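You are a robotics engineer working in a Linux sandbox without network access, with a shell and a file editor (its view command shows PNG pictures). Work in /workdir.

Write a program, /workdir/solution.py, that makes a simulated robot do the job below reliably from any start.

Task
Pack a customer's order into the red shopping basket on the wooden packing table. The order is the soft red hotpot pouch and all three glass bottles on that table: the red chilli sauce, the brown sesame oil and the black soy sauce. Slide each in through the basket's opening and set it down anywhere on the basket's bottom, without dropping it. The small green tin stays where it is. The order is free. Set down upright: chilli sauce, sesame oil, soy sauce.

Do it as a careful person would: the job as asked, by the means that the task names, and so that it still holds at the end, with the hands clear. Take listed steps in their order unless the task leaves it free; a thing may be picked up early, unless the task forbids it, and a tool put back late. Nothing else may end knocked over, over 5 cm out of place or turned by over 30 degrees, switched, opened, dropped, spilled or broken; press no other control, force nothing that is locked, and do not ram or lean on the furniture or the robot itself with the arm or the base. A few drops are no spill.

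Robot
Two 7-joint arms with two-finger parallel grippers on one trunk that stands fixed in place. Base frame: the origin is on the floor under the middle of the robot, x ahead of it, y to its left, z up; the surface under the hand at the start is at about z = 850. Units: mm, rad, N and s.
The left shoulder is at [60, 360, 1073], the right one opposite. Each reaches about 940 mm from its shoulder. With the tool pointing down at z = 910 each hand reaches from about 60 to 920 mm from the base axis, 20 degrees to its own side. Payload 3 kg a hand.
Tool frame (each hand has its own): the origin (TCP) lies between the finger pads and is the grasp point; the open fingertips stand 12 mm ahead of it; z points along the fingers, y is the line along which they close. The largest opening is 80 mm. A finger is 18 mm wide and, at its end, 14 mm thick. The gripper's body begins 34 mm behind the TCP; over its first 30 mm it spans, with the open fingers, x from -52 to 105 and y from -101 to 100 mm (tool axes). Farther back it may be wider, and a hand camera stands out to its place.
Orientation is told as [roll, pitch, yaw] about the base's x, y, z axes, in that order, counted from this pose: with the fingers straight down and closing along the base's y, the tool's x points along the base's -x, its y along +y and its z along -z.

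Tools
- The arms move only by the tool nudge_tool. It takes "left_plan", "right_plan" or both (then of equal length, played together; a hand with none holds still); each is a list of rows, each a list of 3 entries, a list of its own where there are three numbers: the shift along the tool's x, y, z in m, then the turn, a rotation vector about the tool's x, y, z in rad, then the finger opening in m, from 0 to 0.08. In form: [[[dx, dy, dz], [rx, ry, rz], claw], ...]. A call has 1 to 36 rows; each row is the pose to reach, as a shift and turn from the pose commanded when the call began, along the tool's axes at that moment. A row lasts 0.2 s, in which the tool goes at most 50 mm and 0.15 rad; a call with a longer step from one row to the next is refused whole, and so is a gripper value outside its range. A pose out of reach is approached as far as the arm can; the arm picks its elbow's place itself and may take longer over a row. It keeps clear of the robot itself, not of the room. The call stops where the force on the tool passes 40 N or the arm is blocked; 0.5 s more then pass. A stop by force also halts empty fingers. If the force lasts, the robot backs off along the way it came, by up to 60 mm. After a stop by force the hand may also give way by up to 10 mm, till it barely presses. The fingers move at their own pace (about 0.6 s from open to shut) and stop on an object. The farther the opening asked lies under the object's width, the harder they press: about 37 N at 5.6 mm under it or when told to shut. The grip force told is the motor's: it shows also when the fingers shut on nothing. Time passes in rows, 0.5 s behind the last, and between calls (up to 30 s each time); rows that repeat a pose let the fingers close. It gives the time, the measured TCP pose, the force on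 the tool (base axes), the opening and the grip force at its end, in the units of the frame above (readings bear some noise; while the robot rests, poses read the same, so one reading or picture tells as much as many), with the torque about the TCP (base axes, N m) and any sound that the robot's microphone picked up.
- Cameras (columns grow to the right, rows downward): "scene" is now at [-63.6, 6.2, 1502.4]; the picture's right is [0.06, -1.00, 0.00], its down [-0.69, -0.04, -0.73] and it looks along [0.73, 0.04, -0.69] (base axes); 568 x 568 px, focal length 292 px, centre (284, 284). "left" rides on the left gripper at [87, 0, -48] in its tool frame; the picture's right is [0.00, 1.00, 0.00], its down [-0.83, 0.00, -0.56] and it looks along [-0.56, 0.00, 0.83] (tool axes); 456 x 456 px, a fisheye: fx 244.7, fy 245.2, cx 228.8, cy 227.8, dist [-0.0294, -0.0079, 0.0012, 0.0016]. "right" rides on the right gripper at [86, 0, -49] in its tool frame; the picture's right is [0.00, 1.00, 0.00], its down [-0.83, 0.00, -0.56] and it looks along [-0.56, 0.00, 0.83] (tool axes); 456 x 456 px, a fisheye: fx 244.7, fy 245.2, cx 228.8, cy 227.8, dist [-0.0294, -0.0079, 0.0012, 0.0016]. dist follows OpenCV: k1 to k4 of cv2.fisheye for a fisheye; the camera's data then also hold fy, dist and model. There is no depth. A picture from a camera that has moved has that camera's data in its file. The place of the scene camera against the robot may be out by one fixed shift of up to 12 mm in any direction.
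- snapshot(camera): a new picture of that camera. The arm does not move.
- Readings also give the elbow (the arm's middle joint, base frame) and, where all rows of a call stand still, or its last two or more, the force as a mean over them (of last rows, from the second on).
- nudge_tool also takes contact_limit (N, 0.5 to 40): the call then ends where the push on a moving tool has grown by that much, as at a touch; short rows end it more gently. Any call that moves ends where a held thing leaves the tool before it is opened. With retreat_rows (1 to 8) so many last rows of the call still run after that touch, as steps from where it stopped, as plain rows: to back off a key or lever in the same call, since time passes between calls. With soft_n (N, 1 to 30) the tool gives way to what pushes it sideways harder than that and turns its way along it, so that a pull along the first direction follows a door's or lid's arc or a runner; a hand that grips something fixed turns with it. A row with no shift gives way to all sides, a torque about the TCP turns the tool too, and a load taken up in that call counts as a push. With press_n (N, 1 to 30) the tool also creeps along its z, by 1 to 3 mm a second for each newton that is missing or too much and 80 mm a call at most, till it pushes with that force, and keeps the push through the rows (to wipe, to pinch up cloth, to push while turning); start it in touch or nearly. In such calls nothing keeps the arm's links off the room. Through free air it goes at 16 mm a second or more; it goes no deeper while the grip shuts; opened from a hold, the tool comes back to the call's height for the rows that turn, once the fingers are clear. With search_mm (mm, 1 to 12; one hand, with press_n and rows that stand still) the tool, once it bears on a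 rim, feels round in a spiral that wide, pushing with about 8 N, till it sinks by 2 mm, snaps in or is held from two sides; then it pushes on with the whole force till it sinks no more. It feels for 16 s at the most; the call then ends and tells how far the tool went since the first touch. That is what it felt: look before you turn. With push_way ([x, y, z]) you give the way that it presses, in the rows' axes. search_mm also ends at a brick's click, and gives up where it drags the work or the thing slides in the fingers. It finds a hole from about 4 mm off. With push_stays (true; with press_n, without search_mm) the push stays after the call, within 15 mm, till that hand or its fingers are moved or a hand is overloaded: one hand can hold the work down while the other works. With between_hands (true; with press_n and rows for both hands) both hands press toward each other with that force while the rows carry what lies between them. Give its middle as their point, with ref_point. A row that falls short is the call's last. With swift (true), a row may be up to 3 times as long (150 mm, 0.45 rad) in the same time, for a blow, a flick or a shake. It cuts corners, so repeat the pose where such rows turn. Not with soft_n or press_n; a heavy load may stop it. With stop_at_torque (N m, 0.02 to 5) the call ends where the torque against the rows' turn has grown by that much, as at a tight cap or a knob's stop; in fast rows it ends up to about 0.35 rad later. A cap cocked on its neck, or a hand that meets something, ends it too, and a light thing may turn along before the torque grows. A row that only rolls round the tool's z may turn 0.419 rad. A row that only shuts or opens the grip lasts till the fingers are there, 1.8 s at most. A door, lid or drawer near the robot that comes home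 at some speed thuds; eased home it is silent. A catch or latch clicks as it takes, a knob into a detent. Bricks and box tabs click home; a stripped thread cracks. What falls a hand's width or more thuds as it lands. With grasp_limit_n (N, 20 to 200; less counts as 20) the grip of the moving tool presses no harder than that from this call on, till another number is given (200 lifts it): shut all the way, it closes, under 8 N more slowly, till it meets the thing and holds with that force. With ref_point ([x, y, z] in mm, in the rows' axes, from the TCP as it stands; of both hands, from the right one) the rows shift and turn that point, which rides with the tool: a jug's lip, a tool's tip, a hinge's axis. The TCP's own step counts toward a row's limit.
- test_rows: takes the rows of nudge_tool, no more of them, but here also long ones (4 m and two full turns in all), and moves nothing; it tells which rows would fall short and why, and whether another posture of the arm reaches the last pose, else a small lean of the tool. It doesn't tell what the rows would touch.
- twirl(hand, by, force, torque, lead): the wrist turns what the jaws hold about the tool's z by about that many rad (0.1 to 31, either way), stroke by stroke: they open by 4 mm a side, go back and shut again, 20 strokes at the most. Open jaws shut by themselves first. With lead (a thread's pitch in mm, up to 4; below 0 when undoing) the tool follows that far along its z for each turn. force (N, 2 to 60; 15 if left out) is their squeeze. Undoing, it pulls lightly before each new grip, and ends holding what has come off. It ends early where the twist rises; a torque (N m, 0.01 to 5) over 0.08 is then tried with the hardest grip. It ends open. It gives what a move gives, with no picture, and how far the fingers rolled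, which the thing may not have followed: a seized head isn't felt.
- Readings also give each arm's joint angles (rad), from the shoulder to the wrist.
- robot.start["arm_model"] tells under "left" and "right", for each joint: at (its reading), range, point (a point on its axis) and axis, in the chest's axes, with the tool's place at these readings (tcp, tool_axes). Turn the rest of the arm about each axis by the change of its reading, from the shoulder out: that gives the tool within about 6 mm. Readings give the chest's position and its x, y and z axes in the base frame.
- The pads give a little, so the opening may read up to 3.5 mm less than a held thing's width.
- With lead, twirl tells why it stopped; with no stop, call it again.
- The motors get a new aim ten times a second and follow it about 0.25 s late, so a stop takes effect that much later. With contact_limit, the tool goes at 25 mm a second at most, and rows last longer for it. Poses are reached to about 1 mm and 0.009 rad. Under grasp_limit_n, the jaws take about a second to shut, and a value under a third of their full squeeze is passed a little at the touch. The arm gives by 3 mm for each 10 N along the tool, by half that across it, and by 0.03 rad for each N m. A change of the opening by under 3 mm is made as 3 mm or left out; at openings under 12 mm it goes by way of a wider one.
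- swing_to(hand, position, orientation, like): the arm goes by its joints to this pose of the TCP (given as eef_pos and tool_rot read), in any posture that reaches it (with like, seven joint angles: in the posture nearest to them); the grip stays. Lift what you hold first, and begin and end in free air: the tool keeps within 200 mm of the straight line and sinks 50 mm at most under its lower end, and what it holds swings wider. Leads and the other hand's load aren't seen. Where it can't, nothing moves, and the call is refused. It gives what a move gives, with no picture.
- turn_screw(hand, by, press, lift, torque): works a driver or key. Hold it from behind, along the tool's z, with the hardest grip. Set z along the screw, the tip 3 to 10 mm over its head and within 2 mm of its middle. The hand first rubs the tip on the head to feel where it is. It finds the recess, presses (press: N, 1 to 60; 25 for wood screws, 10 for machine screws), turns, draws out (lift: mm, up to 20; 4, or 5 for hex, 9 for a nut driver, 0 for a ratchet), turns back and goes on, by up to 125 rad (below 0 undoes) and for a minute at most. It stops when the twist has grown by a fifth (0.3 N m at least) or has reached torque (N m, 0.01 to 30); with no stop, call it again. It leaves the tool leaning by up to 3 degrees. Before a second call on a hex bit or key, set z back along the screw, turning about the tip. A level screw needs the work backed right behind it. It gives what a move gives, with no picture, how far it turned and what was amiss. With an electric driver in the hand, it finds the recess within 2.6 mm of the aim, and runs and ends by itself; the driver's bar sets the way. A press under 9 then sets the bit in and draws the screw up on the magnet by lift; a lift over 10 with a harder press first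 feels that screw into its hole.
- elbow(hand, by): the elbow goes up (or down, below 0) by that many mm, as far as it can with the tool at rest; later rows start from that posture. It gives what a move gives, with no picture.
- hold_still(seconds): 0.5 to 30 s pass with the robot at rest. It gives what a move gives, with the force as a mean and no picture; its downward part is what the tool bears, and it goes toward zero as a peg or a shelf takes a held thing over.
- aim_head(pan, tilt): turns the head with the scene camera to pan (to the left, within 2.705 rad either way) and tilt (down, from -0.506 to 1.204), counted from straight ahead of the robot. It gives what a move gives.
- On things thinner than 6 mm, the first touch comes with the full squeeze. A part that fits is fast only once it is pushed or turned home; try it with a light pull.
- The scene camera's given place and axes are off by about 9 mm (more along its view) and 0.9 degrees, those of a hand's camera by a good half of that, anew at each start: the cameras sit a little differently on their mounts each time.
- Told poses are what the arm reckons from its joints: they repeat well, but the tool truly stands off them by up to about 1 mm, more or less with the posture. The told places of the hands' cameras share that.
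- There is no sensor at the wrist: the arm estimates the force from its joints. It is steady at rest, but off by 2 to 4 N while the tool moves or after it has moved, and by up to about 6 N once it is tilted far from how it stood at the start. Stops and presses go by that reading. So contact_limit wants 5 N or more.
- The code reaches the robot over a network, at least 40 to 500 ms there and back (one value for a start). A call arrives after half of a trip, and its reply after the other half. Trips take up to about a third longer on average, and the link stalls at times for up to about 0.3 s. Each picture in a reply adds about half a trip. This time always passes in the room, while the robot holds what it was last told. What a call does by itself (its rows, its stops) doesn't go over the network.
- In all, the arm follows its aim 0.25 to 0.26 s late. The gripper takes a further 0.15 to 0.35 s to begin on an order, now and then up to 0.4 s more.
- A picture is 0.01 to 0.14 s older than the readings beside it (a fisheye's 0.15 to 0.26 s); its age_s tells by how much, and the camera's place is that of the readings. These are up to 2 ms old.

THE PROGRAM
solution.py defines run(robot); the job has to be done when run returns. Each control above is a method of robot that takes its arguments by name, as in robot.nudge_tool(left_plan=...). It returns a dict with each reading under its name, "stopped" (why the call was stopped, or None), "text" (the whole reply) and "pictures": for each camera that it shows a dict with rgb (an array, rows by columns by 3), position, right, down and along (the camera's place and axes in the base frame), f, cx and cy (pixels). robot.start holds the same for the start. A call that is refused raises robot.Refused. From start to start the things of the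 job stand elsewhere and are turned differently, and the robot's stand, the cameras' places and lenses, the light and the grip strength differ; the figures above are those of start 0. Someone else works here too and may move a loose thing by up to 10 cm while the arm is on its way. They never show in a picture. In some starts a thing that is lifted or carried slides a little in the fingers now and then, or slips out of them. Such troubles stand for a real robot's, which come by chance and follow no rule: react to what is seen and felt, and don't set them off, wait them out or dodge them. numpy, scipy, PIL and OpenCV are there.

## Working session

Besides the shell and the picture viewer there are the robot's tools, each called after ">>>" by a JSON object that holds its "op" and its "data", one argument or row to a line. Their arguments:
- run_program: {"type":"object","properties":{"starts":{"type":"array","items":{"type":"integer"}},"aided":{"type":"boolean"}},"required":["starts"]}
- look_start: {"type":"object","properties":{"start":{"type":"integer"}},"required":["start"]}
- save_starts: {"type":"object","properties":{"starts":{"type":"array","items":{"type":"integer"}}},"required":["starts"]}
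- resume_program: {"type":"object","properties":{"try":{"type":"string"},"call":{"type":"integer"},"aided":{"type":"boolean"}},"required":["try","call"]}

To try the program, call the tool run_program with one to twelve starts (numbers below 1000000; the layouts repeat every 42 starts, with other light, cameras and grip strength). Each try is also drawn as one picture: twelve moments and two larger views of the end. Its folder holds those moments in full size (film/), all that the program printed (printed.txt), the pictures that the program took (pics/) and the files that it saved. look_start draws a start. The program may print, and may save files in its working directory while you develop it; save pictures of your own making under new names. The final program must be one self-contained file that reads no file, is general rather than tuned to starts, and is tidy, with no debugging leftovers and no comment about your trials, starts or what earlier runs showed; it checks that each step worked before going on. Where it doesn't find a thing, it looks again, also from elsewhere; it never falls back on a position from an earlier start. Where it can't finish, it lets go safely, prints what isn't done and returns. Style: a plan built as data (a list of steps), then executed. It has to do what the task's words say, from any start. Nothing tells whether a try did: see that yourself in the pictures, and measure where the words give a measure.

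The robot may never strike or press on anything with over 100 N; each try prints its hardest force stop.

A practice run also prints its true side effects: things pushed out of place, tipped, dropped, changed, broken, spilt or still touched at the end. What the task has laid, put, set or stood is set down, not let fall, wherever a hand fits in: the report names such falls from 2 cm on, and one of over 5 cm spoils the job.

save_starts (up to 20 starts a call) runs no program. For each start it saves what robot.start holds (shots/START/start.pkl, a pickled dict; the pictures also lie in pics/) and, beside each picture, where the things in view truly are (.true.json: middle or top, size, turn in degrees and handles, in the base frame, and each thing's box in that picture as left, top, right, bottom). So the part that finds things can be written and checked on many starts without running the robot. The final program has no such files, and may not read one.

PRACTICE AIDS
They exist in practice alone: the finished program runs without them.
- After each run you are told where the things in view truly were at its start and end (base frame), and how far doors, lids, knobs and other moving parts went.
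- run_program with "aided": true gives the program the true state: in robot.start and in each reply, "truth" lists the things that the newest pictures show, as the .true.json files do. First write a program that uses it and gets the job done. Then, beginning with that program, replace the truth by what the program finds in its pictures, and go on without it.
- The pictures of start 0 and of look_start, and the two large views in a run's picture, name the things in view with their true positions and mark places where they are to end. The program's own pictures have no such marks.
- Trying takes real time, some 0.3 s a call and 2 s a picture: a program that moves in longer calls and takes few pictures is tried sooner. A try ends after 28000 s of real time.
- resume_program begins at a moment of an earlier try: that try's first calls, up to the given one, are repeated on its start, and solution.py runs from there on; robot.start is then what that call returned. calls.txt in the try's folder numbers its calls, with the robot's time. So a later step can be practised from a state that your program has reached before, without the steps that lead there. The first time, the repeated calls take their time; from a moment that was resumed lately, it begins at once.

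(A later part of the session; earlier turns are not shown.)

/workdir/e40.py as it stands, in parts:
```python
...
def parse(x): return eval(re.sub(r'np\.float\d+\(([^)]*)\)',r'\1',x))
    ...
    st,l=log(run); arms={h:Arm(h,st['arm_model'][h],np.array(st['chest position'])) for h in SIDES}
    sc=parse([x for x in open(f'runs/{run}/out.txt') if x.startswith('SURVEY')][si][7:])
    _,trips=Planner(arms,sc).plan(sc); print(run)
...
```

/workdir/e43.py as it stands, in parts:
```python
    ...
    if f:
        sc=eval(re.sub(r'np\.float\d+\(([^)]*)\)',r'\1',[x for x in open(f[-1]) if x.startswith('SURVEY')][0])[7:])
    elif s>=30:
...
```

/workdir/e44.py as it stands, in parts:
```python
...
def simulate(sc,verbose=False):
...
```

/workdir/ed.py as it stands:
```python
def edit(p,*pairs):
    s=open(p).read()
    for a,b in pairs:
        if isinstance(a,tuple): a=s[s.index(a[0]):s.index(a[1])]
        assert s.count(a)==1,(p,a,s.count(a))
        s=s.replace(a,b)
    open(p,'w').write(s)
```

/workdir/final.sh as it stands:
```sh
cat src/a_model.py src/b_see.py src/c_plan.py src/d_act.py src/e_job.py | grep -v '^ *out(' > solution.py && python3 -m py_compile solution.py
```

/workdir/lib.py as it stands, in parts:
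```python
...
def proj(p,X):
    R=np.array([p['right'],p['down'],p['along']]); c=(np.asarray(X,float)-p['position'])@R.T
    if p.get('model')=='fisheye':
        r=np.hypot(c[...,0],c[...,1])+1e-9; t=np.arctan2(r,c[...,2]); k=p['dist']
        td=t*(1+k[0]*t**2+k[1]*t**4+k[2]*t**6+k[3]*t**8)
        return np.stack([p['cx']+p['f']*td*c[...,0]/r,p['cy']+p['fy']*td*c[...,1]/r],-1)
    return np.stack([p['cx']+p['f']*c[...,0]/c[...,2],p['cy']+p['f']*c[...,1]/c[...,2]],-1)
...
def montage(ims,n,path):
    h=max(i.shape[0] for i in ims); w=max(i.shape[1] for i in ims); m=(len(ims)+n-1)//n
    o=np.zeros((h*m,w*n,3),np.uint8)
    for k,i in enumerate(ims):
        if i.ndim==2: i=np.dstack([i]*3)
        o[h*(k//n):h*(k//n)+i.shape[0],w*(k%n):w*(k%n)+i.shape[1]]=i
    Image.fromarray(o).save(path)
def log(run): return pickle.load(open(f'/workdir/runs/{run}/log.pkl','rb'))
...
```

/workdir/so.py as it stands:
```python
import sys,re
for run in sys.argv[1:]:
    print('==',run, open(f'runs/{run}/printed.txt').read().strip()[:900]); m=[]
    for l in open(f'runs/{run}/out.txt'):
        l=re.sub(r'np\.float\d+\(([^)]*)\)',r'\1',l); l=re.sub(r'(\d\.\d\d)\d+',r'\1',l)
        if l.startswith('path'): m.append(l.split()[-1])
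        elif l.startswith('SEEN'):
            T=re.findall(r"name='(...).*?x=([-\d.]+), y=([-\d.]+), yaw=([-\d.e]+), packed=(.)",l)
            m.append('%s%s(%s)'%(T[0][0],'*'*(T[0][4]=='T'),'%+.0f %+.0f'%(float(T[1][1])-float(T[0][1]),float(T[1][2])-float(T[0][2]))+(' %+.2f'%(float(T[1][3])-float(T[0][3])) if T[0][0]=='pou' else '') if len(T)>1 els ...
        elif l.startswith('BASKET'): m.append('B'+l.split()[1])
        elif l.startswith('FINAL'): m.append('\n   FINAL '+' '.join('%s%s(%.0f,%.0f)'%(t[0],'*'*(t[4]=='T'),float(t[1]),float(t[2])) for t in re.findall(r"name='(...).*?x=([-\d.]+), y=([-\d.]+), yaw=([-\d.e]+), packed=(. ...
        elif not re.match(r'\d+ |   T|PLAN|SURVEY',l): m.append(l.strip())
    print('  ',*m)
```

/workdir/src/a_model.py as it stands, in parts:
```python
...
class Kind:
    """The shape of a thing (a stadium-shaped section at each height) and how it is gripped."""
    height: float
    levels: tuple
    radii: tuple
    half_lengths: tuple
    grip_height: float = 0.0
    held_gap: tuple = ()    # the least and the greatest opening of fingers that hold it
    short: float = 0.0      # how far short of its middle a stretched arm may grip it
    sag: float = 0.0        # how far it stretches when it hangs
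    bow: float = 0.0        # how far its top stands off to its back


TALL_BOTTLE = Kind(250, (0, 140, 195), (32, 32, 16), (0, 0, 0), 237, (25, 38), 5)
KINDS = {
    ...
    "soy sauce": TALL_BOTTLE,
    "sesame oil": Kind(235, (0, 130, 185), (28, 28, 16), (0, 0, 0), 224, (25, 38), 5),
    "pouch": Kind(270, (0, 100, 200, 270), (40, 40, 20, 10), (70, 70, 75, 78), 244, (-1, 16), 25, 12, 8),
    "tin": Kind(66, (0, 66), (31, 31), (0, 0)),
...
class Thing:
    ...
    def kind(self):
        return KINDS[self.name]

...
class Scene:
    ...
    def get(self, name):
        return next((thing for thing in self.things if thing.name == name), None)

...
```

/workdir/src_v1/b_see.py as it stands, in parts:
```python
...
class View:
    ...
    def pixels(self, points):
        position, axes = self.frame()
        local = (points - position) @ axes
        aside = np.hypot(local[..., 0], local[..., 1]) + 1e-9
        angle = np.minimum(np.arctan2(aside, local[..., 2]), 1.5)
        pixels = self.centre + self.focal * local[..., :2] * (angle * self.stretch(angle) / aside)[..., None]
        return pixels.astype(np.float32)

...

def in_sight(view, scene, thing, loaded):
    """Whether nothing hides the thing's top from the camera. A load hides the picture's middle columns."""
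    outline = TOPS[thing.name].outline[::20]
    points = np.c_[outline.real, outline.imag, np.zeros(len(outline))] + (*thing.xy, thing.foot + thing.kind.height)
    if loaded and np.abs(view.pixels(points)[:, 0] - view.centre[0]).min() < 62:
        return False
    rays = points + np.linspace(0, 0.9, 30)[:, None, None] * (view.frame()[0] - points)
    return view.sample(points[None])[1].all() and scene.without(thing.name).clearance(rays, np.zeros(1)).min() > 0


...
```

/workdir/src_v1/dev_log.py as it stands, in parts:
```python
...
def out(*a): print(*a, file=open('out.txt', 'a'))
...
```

```bash
cd /workdir && python3 so.py 022_start{34,40,76,82,118,124}; grep -n -E 'PLAN|SEEN|SURVEY' runs/022_start82/out.txt | sed 's/np.float64//g' | cut -c1-420
```

```text
== 022_start34 
   27.8 chi(+2 -1) 18.4 g27.1 B0.54 chi*(-0 +0) 26.0 ses(+0 -0) 14.9 g26.9 B0.12 B0.38 ses*(-2 -1) 22.6 pou(+0 +0 -0.01) 18.0 g26.8 B0.30 B0.39 pou*(+1 +7 -0.12) 21.8 soy(+3 +0) 23.7 g17.6 soy(+4 -3) 28.1 soy(+6 -3) 17.8 g22.9 B0.55 soy*(+2 -2) 
   FINAL chi*(805,-280) pou*(583,-358) ses*(738,-327) soy*(742,-190) tin(628,351)
== 022_start40 
   27.0 chi(+0 -0) 17.7 g19.5 B0.41 B0.45 chi*(+0 -2) 26.0 soy(+1 -2) 17.4 g27.6 B0.62 soy*(+0 -0) 23.6 pou(-1 -5 +0.00) 21.8 g22.1 pou(-14 -5 +0.42) 22.5 pou(-4 -2 -0.03) 17.0 g25.5 B0.60 pou*(-4 +0 -0.23) 27.2 ses(+2 -0) 13.6 g26.7 B0.64 ses*(-1 +0) 
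   FINAL chi*(821,-241) pou*(619,-218) ses*(588,-115) soy*(748,-123) tin(768,351)
== 022_start76 
   28.0 chi(+0 -2) 18.4 g27.6 B0.59 chi*(+0 +0) 25.7 ses(+2 -0) 14.8 g26.8 B0.13 B0.47 ses*(-2 -1) 22.6 pou(-6 -0 -0.05) 18.0 g26.8 B0.49 pou*(-2 +8 +0.02) 21.5 soy(+2 -2) 23.5 g16.0 soy(+5 -2) 28.1 soy(+5 -3) 17.8 g23.2 B0.54 soy*(+2 -2) 
   FINAL chi*(807,-283) pou*(581,-356) ses*(738,-327) soy*(745,-191) tin(629,350)
== 022_start82 Looking again: the soy sauce is not seen where it was.
   27.0 chi(-1 -4) 17.7 g19.5 B0.34 B0.42 chi*(-2 -2) 26.5 soy(-4 +0) 16.3 g27.7 B0.66 soy*(-4 -2) 23.3 pou(-2 +2 -0.03) 21.8 g20.2 pou(-14 +2 +0.11) 22.5 pou(+5 +3 -0.05) 17.0 g25.3 B0.62 22.5 pou(-5 +3 -0.02) 17.0 g27.4 B0.60 pou*(-2 +8 +0.12) 27.5 ses(-1 -2) 13.6 g26.7 B0.61 ses*(-2 -2) 
   FINAL chi*(825,-243) pou*(623,-213) ses*(588,-123) soy*(749,-129) tin(769,352)
== 022_start118 
   28.0 chi(+0 -1) 18.4 g27.6 B0.65 chi*(+0 -1) 26.0 ses(+0 +0) 15.0 g26.9 B0.13 B0.44 ses*(-0 +0) 22.6 pou(+2 -1 +0.00) 18.0 g26.2 B0.52 pou*(+6 -1 +0.05) 21.5 soy(+0 +0) 23.7 g16.7 soy(+4 -0) 28.0 soy(+6 -1) 17.8 g23.2 B0.57 soy*(+4 -2) 
   FINAL chi*(809,-284) pou*(589,-367) ses*(741,-327) soy*(747,-190) tin(629,350)
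== 022_start124 
   27.0 chi(+0 -2) 17.7 g20.1 B0.42 B0.46 chi*(-1 +0) 26.1 soy(+2 -1) 17.4 g27.6 B0.61 soy*(-2 -2) 22.9 pou(-2 +2 -0.01) 20.9 g16.6 pou(-14 +4 -0.10) 22.5 pou(-7 -1 +0.00) 17.0 g27.3 B0.50 pou*(-16 +12 +0.00) 27.2 ses(+1 +0) 13.6 g26.7 B0.61 ses*(+0 -2) 
   FINAL chi*(822,-239) pou*(609,-208) ses*(589,-118) soy*(747,-125) tin(769,352)
37:SURVEY Scene(back=(1034.0), basket=Basket(x=(707.7929795980461), y=(-177.44914281367699), yaw=(-0.05288866398332259)), things=(Thing(name='chilli sauce', x=(678.6278847860921), y=(185.43567296880832), yaw=0.0, packed=False), Thing(name='pouch', x=(949.3265417945088), y=(48.788916011160126), yaw=(0.08010385555336483), packed=False), Thing(name='sesame oil', x=(577.3208658796672), y=(270.43105731106095), yaw=0.0, pa
38:PLAN [('r', 'chi', array([ 825., -240.])), ('l', 'soy', array([ 751., -124.])), ('l', 'pou', array([534.,  70.])), ('r', 'pou', array([ 625., -220.])), ('l', 'ses', array([ 591., -115.]))]
44:SEEN Thing(name='chilli sauce', x=(678.6278847860921), y=(185.43567296880832), yaw=0.0, packed=False) Thing(name='chilli sauce', x=(677.6278847860921), y=(180.93567296880832), yaw=0.0, packed=False)
65:SEEN Thing(name='chilli sauce', x=(824.6648014737416), y=(-239.71452044407218), yaw=(-1.4044695780836176), packed=True) Thing(name='chilli sauce', x=(823.1648014737416), y=(-242.21452044407218), yaw=0.0, packed=True)
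77:SEEN Thing(name='soy sauce', x=(857.2434611515246), y=(194.3100960115899), yaw=0.0, packed=False) Thing(name='soy sauce', x=(852.7434611515246), y=(194.3100960115899), yaw=0.0, packed=False)
97:SEEN Thing(name='soy sauce', x=(750.6974330178397), y=(-123.6420068859139), yaw=(-0.6677601156039321), packed=True) Thing(name='soy sauce', x=(746.6974330178397), y=(-125.1420068859139), yaw=0.0, packed=True)
115:SEEN Thing(name='pouch', x=(949.3265417945088), y=(48.788916011160126), yaw=(0.08010385555336483), packed=False) Thing(name='pouch', x=(946.8265417945088), y=(50.288916011160126), yaw=(0.05053017605717067), packed=False)
139:SEEN Thing(name='pouch', x=(534.0), y=(78.0), yaw=(-8.326672684688674e-17), packed=False) Thing(name='pouch', x=(519.5), y=(80.0), yaw=(0.11543685196250295), packed=False)
145:PLAN [('r', 'pou', array([ 625., -220.])), ('l', 'ses', array([ 591., -115.]))]
158:SEEN Thing(name='pouch', x=(519.5), y=(80.0), yaw=(0.11543685196250295), packed=False) Thing(name='pouch', x=(524.5), y=(83.0), yaw=(0.061278961511417346), packed=False)
211:SURVEY Scene(back=(1034.0), basket=Basket(x=(707.5918095310539), y=(-177.44914281367699), yaw=(-0.05288866398332259)), things=(Thing(name='chilli sauce', x=(825.3980591611876), y=(-242.69568107036645), yaw=0.0, packed=True), Thing(name='pouch', x=(515.7212712970767), y=(93.4542243700619), yaw=(-0.1071996479708604), packed=False), Thing(name='sesame oil', x=(574.5084620392036), y=(273.2434611515245), yaw=0.0, pack
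212:PLAN [('r', 'pou', array([ 625., -220.])), ('l', 'ses', array([ 591., -115.]))]
225:SEEN Thing(name='pouch', x=(515.7212712970767), y=(93.4542243700619), yaw=(-0.1071996479708604), packed=False) Thing(name='pouch', x=(510.72127129707667), y=(96.4542243700619), yaw=(-0.12243253774336788), packed=False)
251:SEEN Thing(name='pouch', x=(625.2190633831613), y=(-220.1543028304108), yaw=(-0.052888663983322565), packed=True) Thing(name='pouch', x=(623.7190633831613), y=(-212.6543028304108), yaw=(0.07279160921038522), packed=True)
257:PLAN [('l', 'ses', array([ 591., -115.]))]
264:SEEN Thing(name='sesame oil', x=(574.5084620392036), y=(273.2434611515245), yaw=0.0, packed=False) Thing(name='sesame oil', x=(573.5084620392036), y=(271.2434611515245), yaw=0.0, packed=False)
284:SEEN Thing(name='sesame oil', x=(590.7199876553584), y=(-115.18376518328179), yaw=(-0.5630879266799007), packed=True) Thing(name='sesame oil', x=(589.2199876553584), y=(-117.18376518328179), yaw=0.0, packed=True)
318:SURVEY Scene(back=(1034.0), basket=Basket(x=(706.7929795980461), y=(-177.44914281367699), yaw=(-0.05288866398332259)), things=(Thing(name='chilli sauce', x=(825.4116330686435), y=(-242.69568107036645), yaw=0.0, packed=True), Thing(name='pouch', x=(622.9202334501535), y=(-212.6543028304108), yaw=(0.07279160921038522), packed=True), Thing(name='sesame oil', x=(587.9867299679124), y=(-123.07702759976911), yaw=0.0, p
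319:PLAN []
```

View /workdir/runs/022_start82/film.png

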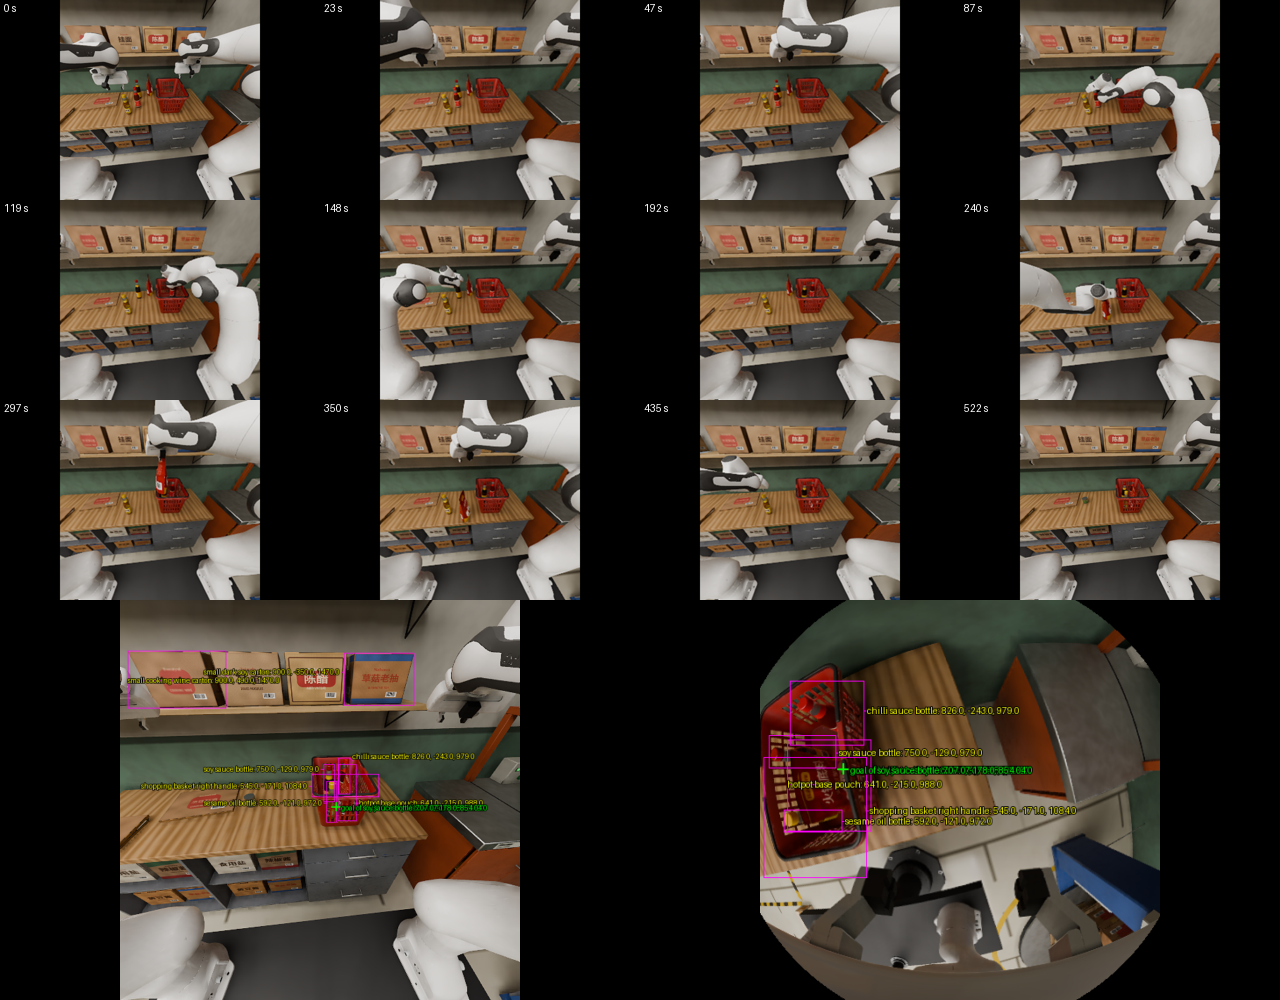

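```bash
cd /workdir && sed -n 155,190p runs/022_start82/out.txt | sed 's/np.float64//g' | cut -c1-200; sed -n 262,290p runs/022_start82/out.txt | sed 's/np.float64//g' | cut -c1-200; cat lib.py | head -40
```

```text
133 nudge r [457.2, 5.2, 1197.1] F [-0.2, 1.1, -0.8] gap 57.7 0.0 q [-0.02 -0.4   0.75  2.2  -0.01  0.84 -2.52] 272.3 
134 snapshot {'camera': 'right'}
135 nudge r [498.4, 84.8, 1147.2] F [-0.9, -0.6, -1.2] gap 57.7 0.1 q [-0.16  0.02  1.03  1.97 -0.48  0.84 -2.13] 274.1 
SEEN Thing(name='pouch', x=(519.5), y=(80.0), yaw=(0.11543685196250295), packed=False) Thing(name='pouch', x=(524.5), y=(83.0), yaw=(0.061278961511417346), packed=False)
path margin 17.0
path margin g25.3
136 nudge r [519.7, 87.9, 1091.0] F [0.3, 0.8, 0.0] gap 57.7 0.1 q [-0.14  0.2   1.02  1.98 -0.72  0.8  -1.98] 277.6 
137 nudge r [519.7, 87.8, 1090.5] F [0.2, -0.4, -0.1] gap 1.7 31.8 q [-0.14  0.2   1.02  1.98 -0.72  0.8  -1.98] 280.2 
138 nudge r [519.9, 88.3, 1118.5] F [-0.7, 0.1, -4.1] gap 1.7 32.2 q [-0.16  0.16  1.04  1.95 -0.64  0.83 -2.04] 281.9 
139 nudge r [517.5, 86.7, 1118.6] F [-1.1, -1.0, -3.3] gap 1.7 31.3 q [-0.17  0.15  1.04  1.96 -0.63  0.83 -2.04] 283.0 
140 nudge r [498.1, 28.4, 1371.5] F [-1.1, 0.3, -4.1] gap 1.7 32.7 q [-0.23 -0.18  0.92  1.56 -0.11  1.26 -2.59] 286.9 
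141 snapshot {'camera': 'right'}
142 nudge r [564.2, -68.3, 1373.8] F [-0.5, -0.3, -3.2] gap 1.7 32.3 q [-0.28 -0.17  0.78  1.58 -0.11  1.25 -2.65] 289.8 
143 snapshot {'camera': 'right'}
144 nudge r [624.3, -219.0, 1370.7] F [-1.0, 1.1, -3.7] gap 1.7 31.4 q [-0.34 -0.18  0.56  1.64 -0.04  1.18 -2.86] 293.1 
145 snapshot {'camera': 'right'}
BASKET 0.62257993 [-1.  0.] 0.0130888000706572
146 nudge r [564.0, -68.7, 1373.5] F [0.9, -0.3, -4.1] gap 1.7 31.7 q [-0.27 -0.17  0.77  1.58 -0.11  1.25 -2.65] 296.9 
147 nudge r [497.8, 28.4, 1372.1] F [1.1, -0.7, -3.6] gap 1.7 32.4 q [-0.23 -0.17  0.92  1.56 -0.11  1.27 -2.6 ] 299.5 
148 nudge r [516.9, 86.7, 1118.6] F [0.9, 0.8, -4.3] gap 1.4 31.8 q [-0.2   0.15  1.08  1.96 -0.64  0.83 -2.04] 303.6 
149 nudge r [519.2, 88.2, 1118.7] F [-0.2, -0.1, -5.5] gap 0.9 33.2 q [-0.2   0.17  1.07  1.95 -0.66  0.83 -2.04] 304.7 
150 nudge r [519.4, 88.9, 1092.8] F [0.8, -0.6, -0.1] gap 0.0 26.1 q [-0.16  0.21  1.04  1.98 -0.73  0.81 -1.97] 307.7 stopped in row 12 (right hand): the force on the tool changed by as much as was a
151 nudge r [519.9, 88.0, 1092.7] F [-0.6, 1.2, -0.3] gap 58.0 0.0 q [-0.16  0.21  1.04  1.98 -0.73  0.8  -1.97] 309.9 
152 nudge r [501.0, 86.4, 1149.0] F [0.7, 2.1, -1.1] gap 58.0 0.1 q [-0.23  0.04  1.1   1.96 -0.5   0.85 -2.12] 311.8 
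153 nudge r [503.4, 41.5, 1197.1] F [1.6, 0.5, -0.6] gap 58.0 0.0 q [-0.23 -0.21  0.98  2.03 -0.25  0.82 -2.29] 313.1 
154 nudge r [490.2, 9.6, 1249.5] F [-0.1, 1.5, 0.2] gap 58.0 0.0 q [-0.12 -0.38  0.8   2.08 -0.11  0.82 -2.46] 314.4 
155 nudge r [491.8, -211.6, 1332.4] F [0.5, 1.5, -0.4] gap 58.0 0.1 q [-0.1  -0.6   0.36  2.1   0.05  1.13 -2.82] 316.7 
156 nudge r [501.4, -500.6, 1372.1] F [0.5, 0.9, -0.1] gap 58.0 0.0 q [-0.24 -0.54 -0.05  2.   -0.04  1.15 -3.13] 319.3 
157 snapshot {'camera': 'left'}
158 nudge l [609.5, 439.1, 1279.6] F [-1.3, 5.5, 0.9] gap 58.0 0.0 q [-0.27 -0.41  0.12  2.33 -0.16  0.33 -2.89] 321.4 
159 snapshot {'camera': 'left'}
160 nudge l [399.2, 399.8, 1372.2] F [0.3, 2.0, -0.4] gap 58.0 0.0 q [-0.06 -0.83 -0.05  2.15  0.01  1.39 -3.24] 324.2 
161 snapshot {'camera': 'left'}
162 nudge l [459.4, 239.6, 1371.2] F [-1.7, 2.4, -0.6] gap 58.0 0.0 q [-0.13 -0.69  0.33  2.06  0.03  1.25 -2.79] 326.5 
163 snapshot {'camera': 'left'}
164 nudge l [609.5, 130.1, 1269.6] F [-0.1, 5.3, 1.4] gap 58.0 0.1 q [-0.04 -0.3   0.42  2.24 -0.01  0.29 -2.98] 329.4 
226 nudge l [554.0, 276.6, 1150.1] F [-1.7, 2.6, 1.6] gap 58.0 0.0 q [ 0.13 -0.41  0.03  2.46  0.04  0.61 -3.17] 436.5 
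227 snapshot {'camera': 'left'}
SEEN Thing(name='sesame oil', x=(574.5084620392036), y=(273.2434611515245), yaw=0.0, packed=False) Thing(name='sesame oil', x=(573.5084620392036), y=(271.2434611515245), yaw=0.0, packed=False)
path margin 13.6
path margin g26.7
228 nudge l [571.9, 271.9, 1073.6] F [0.0, 3.2, 2.4] gap 58.0 0.1 q [ 0.11 -0.26  0.06  2.53  0.05  0.38 -3.18] 440.9 
229 nudge l [571.9, 271.4, 1073.7] F [0.4, 2.3, 1.6] gap 31.6 32.2 q [ 0.11 -0.26  0.07  2.53  0.04  0.38 -3.16] 443.2 
230 nudge l [572.0, 271.8, 1089.4] F [0.0, 3.0, -7.5] gap 31.6 32.2 q [ 0.11 -0.29  0.06  2.51  0.04  0.43 -3.16] 444.6 
231 nudge l [575.2, 275.4, 1109.5] F [-1.5, 2.6, -8.4] gap 31.6 32.1 q [ 0.11 -0.3   0.05  2.47  0.04  0.49 -3.17] 446.1 
232 nudge l [587.0, 261.5, 1340.4] F [0.1, 3.3, -7.4] gap 31.6 31.9 q [ 0.11 -0.33  0.07  1.89  0.02  1.09 -3.15] 449.7 
233 snapshot {'camera': 'left'}
234 nudge l [581.7, 79.0, 1371.4] F [0.6, 3.4, -7.3] gap 31.6 32.4 q [ 0.26 -0.13  0.22  1.61  0.02  1.17 -3.11] 453.2 
235 snapshot {'camera': 'left'}
236 nudge l [570.6, -91.6, 1333.4] F [2.0, 3.6, -6.3] gap 31.6 31.5 q [ 0.4   0.15  0.36  1.37 -0.07  1.14 -3.08] 456.7 
237 snapshot {'camera': 'left'}
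BASKET 0.61492896 [1. 1.] -0.006428174714991297
238 nudge l [600.1, -115.2, 1155.8] F [2.2, 3.8, -7.0] gap 31.6 31.8 q [ 0.4   0.26  0.36  1.69 -0.14  0.72 -3.04] 465.6 
239 nudge l [589.1, -115.8, 1093.7] F [0.2, 1.6, -4.0] gap 31.6 32.2 q [ 0.4   0.29  0.36  1.82 -0.16  0.57 -3.03] 469.0 
240 nudge l [588.8, -116.3, 1077.9] F [1.2, 1.1, -4.0] gap 31.6 31.6 q [ 0.4   0.3   0.36  1.84 -0.19  0.54 -3.02] 471.4 stopped in row 9 (left hand): the force on the tool changed by as much as was a
241 nudge l [589.0, -115.6, 1077.5] F [1.1, 0.6, 0.6] gap 57.7 0.1 q [ 0.4   0.3   0.36  1.84 -0.19  0.54 -3.02] 473.5 
242 nudge l [574.9, -102.5, 1149.6] F [2.5, 1.7, 0.2] gap 57.7 0.0 q [ 0.36  0.18  0.39  1.82 -0.11  0.67 -3.07] 475.5 
243 snapshot {'camera': 'left'}
SEEN Thing(name='sesame oil', x=(590.7199876553584), y=(-115.18376518328179), yaw=(-0.5630879266799007), packed=True) Thing(name='sesame oil', x=(589.2199876553584), y=(-117.18376518328179), yaw=0.0, 
244 nudge l [554.7, -99.2, 1165.6] F [3.0, 2.8, 0.8] gap 57.7 0.0 q [ 0.36  0.11  0.41  1.87 -0.08  0.68 -3.07] 476.9 
245 nudge l [525.4, -49.1, 1246.4] F [0.5, 2.0, 0.4] gap 57.7 0.0 q [ 0.33 -0.09  0.38  1.88  0.02  0.89 -3.1 ] 478.4 
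246 nudge l [549.5, 199.6, 1330.3] F [0.1, 1.1, 1.0] gap 57.7 0.1 q [ 0.17 -0.41  0.13  2.    0.02  1.04 -3.07] 480.8 
247 nudge l [500.9, 501.1, 1371.3] F [-0.9, 1.2, -0.3] gap 57.7 0.0 q [-0.11 -0.55 -0.14  2.01 -0.11  1.15 -3.08] 483.7 
248 swing l [499.8, 500.0, 1372.3] F [-1.1, 2.5, -0.4] gap 57.7 0.1 q [-0.23 -0.54 -0.06  2.01 -0.04  1.15 -3.12] 484.8 
249 snapshot {'camera': 'left'}
import json,pickle,glob,numpy as np,cv2
from PIL import Image
def truth(s):
    th={}
    for c in ['scene','left','right']:
        for t in json.load(open(f'/workdir/shots/{s}/pics/000_{c}.true.json'))['things']: th[t['name']]=t
    return th
def start(s): return pickle.load(open(f'/workdir/shots/{s}/start.pkl','rb'))
def loadpic(png):
    d=json.load(open(png[:-4]+'.json'))
    for k in ('position','right','down','along','dist'):
        if k in d: d[k]=np.array(d[k],float)
    d['rgb']=np.array(Image.open(png).convert('RGB'))
    return d
def proj(p,X):
    R=np.array([p['right'],p['down'],p['along']]); c=(np.asarray(X,float)-p['position'])@R.T
    if p.get('model')=='fisheye':
        r=np.hypot(c[...,0],c[...,1])+1e-9; t=np.arctan2(r,c[...,2]); k=p['dist']
        td=t*(1+k[0]*t**2+k[1]*t**4+k[2]*t**6+k[3]*t**8)
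        return np.stack([p['cx']+p['f']*td*c[...,0]/r,p['cy']+p['fy']*td*c[...,1]/r],-1)
    return np.stack([p['cx']+p['f']*c[...,0]/c[...,2],p['cy']+p['f']*c[...,1]/c[...,2]],-1)
def ray(p,uv):
    uv=np.asarray(uv,float)
    x=(uv[...,0]-p['cx'])/p['f']; y=(uv[...,1]-p['cy'])/p.get('fy',p['f'])
    R=np.array([p['right'],p['down'],p['along']])
    if p.get('model')=='fisheye':
        td=np.hypot(x,y)+1e-12; t=td.copy(); k=p['dist']
        for _ in range(8): t=td/(1+k[0]*t**2+k[1]*t**4+k[2]*t**6+k[3]*t**8)
        d=np.stack([np.sin(t)*x/td,np.sin(t)*y/td,np.cos(t)],-1)
    else:
        d=np.stack([x,y,np.ones_like(x)],-1); d/=np.linalg.norm(d,axis=-1,keepdims=True)
    return d@R
def onplane(p,uv,ax,val):
    d=ray(p,uv); t=(val-p['position'][ax])/d[...,ax]
    return p['position']+d*t[...,None]
def sample(p,X):
    uv=proj(p,X).astype(np.float32)
    return cv2.remap(p['rgb'],uv[...,0],uv[...,1],cv2.INTER_CUBIC)
def montage(ims,n,path):
    h=max(i.shape[0] for i in ims); w=max(i.shape[1] for i in ims); m=(len(ims)+n-1)//n
```

```bash
cd /workdir && cat > e46.py <<'EOF'
from lib import *
st,l=log('022_start82')
ims=[]
for n in (145,243,255,257,273,275):
    k=n-1
    while l[k][0]!='snapshot': k+=1
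    h=l[k][1]['camera']; p=l[k][2]['pictures'][h]; im=p['rgb'].copy()
    if n==145:
        u=proj(p,[750,-129,1104]); cv2.circle(im,tuple(u.astype(int)),14,(0,255,255),1); print(u)
    ims.append(im)
montage(ims,3,'v/a.png')
EOF
python3 e46.py
```

```text
[162.75311586 157.58809276]
```

View /workdir/v/a.png

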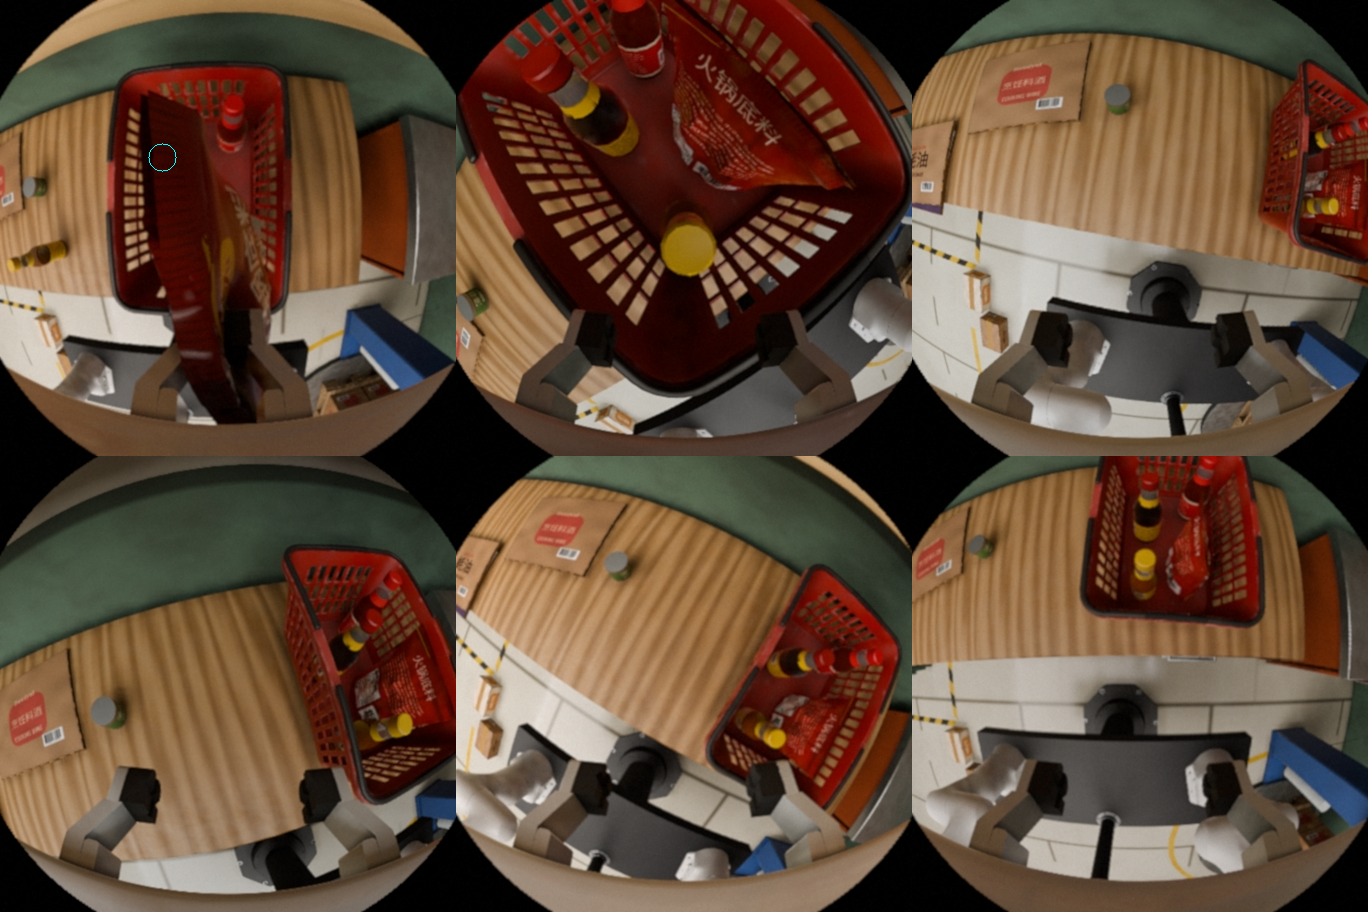

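```bash
cd /workdir && cat > e47.py <<'EOF'
import e44,tp,re,sys
from e44 import *
for run in sys.argv[1:]:
    sc=eval(re.sub(r'np\.float\d+\(([^)]*)\)',r'\1',[x for x in open(f'runs/{run}/out.txt') if x.startswith('SURVEY')][0])[7:])
    print(run,sc.back,sc.get('pouch'))
    for c in (1.,4.,30.):
        tp.SHORT_COST=c; print(c,simulate(sc,True),flush=True)
EOF
(python3 e47.py 022_start40 022_start124 > o0.txt 2>&1 & python3 e47.py 022_start82 > o1.txt 2>&1; wait); cat o0.txt o1.txt
```

```text
022_start40 1028.0 Thing(name='pouch', x=947.3026352487161, y=51.788916011160126, yaw=0.018643328166136282, packed=False)
1.0 cost 14.9 trips 5 low 14 setbacks 0 left []
    R chi l51 h41>-39 (823,-239) [27 18 19]
    L soy l44 h-12>-35 (749,-123) [26 17 28]
    L pou* l51 h1>0 r-18>0 (528,70) [24 22 22] short
    R pou l28 h0>-3 (624,-220) [22 17 26]
    L ses l28 h-10>-42 (589,-116) [27 14 27]
4.0 cost 15.5 trips 4 low 2 setbacks 0 left []
    R ses l51 h36>-39 (823,-239) [27 21 27]
    R chi l51 h41>-38 (743,-235) [27 18 19]
    L soy l44 h-12>-35 (749,-123) [26 17 28]
    L pou l51 h1>-48 r-18>0 (614,-173) [17 15 2]
30.0 cost 15.5 trips 4 low 2 setbacks 0 left []
    R ses l51 h36>-39 (823,-239) [27 21 27]
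    R chi l51 h41>-38 (743,-235) [27 18 19]
    L soy l44 h-12>-35 (749,-123) [26 17 28]
    L pou l51 h1>-48 r-18>0 (614,-173) [17 15 2]
022_start124 1030.0 Thing(name='pouch', x=945.3026352487161, y=50.788916011160126, yaw=0.018643328166136282, packed=False)
1.0 cost 14.8 trips 5 low 14 setbacks 0 left []
    R chi l51 h41>-39 (824,-240) [27 18 20]
    L soy l44 h-12>-35 (749,-124) [26 17 28]
    L pou* l51 h1>-0 (530,70) [23 20 16] short
    R pou l28 h0>-3 (625,-221) [22 17 26]
    L ses l28 h-10>-42 (590,-117) [27 14 27]
4.0 cost 16.3 trips 4 low 1 setbacks 0 left []
    R ses l51 h36>-39 (824,-240) [27 21 27]
    R chi l51 h41>-38 (744,-236) [27 18 20]
    L soy l44 h-12>-35 (749,-124) [26 17 28]
    L pou l57 h1>-48 (615,-174) [21 15 1]
30.0 cost 16.3 trips 4 low 1 setbacks 0 left []
    R ses l51 h36>-39 (824,-240) [27 21 27]
    R chi l51 h41>-38 (744,-236) [27 18 20]
    L soy l44 h-12>-35 (749,-124) [26 17 28]
    L pou l57 h1>-48 (615,-174) [21 15 1]
022_start82 1034.0 Thing(name='pouch', x=949.3265417945088, y=48.788916011160126, yaw=0.08010385555336483, packed=False)
1.0 cost 14.9 trips 5 low 14 setbacks 0 left []
    R chi l51 h41>-39 (825,-240) [27 18 20]
    L soy l44 h-12>-50 (751,-124) [26 16 28]
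    L pou* l51 h5>0 r-18>0 (534,70) [23 22 19] short
    R pou l28 h0>-3 (625,-220) [22 17 26]
    L ses l28 h-10>-57 (591,-115) [27 14 27]
4.0 cost 17.3 trips 4 low -1 setbacks 0 left []
    R ses l51 h36>-39 (825,-240) [26 21 27]
    R chi l51 h41>-38 (745,-235) [27 18 20]
    L soy l44 h-12>-50 (751,-124) [26 16 28]
    L pou l44 h5>-48 r-33>0 (616,-173) [9 14 -1]
30.0 cost 17.3 trips 4 low -1 setbacks 0 left []
    R ses l51 h36>-39 (825,-240) [26 21 27]
    R chi l51 h41>-38 (745,-235) [27 18 20]
    L soy l44 h-12>-50 (751,-124) [26 16 28]
    L pou l44 h5>-48 r-33>0 (616,-173) [9 14 -1]
```

```bash
cd /workdir && python3 - <<'EOF'
from ed import edit
edit('src/a_model.py',
("""    short: float = 0.0      # how far short""","""    blind: float = 0.0      # how many columns of the hand's picture it hides, when held, to each side of the middle
    short: float = 0.0      # how far short"""),
("237, (25, 38), 5)","237, (25, 38), 62, 5)"),
("224, (25, 38), 5)","224, (25, 38), 62, 5)"),
("244, (-1, 16), 25, 12, 8)","244, (-1, 16), 105, 25, 12, 8)"))
edit('src/b_see.py',
("def in_sight(view, scene, thing, loaded):","def in_sight(view, scene, thing, load):"),
('''    """Whether nothing hides the thing's top from the camera. A load hides the picture's middle columns."""''','''    """Whether nothing, not the hand's load either, hides the thing's top from the camera."""'''),
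("if loaded and np.abs(view.pixels(points)[:, 0] - view.centre[0]).min() < 62:","if load and np.abs(view.pixels(points)[:, 0] - view.centre[0]).min() < load.kind.blind:"))
EOF
sh final.sh && awk 'length>120{print FILENAME": "FNR}' solution.py; grep -n -E 'out\(|open\(|pickle|truth' solution.py; wc solution.py
python3 - <<'EOF'
import ast,re
s=open('/workdir/solution.py').read(); t=ast.parse(s)
names=set()
for n in ast.walk(t):
    if isinstance(n,(ast.FunctionDef,ast.ClassDef)): names.add(n.name)
    if isinstance(n,ast.Name) and isinstance(n.ctx,ast.Store): names.add(n.id)
    if isinstance(n,ast.Attribute) and isinstance(n.ctx,ast.Store): names.add(n.attr)
    if isinstance(n,ast.alias): names.add(n.asname or n.name)
print([n for n in names if len(re.findall(r'\b'+n+r'\b',s))<2])
EOF
cp solution.py final_v2.py; rm -rf src_v2; cp -r src src_v2
```

```text
146:    def without(self, name):
595:    return view.sample(points[None])[1].all() and scene.without(thing.name).clearance(rays, np.zeros(1)).min() > 0
665:    return scene.without("chilli sauce").without("soy sauce").having(*name_sauces(views, sauces))
868:            for cost, trips in self.routes(thing, scene.without(thing.name).things):
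1148:        scene = self.scene.without(name) if hand.load else self.scene
1149:        for other in scene.without(name).without("pouch").things:
1184:        thing, others = self.scene.get(trip.thing.name), self.scene.without(trip.thing.name)
1193:        thing, others = self.scene.get(trip.thing.name), self.scene.without(trip.thing.name)
 1273  7699 62280 solution.py
[]
```

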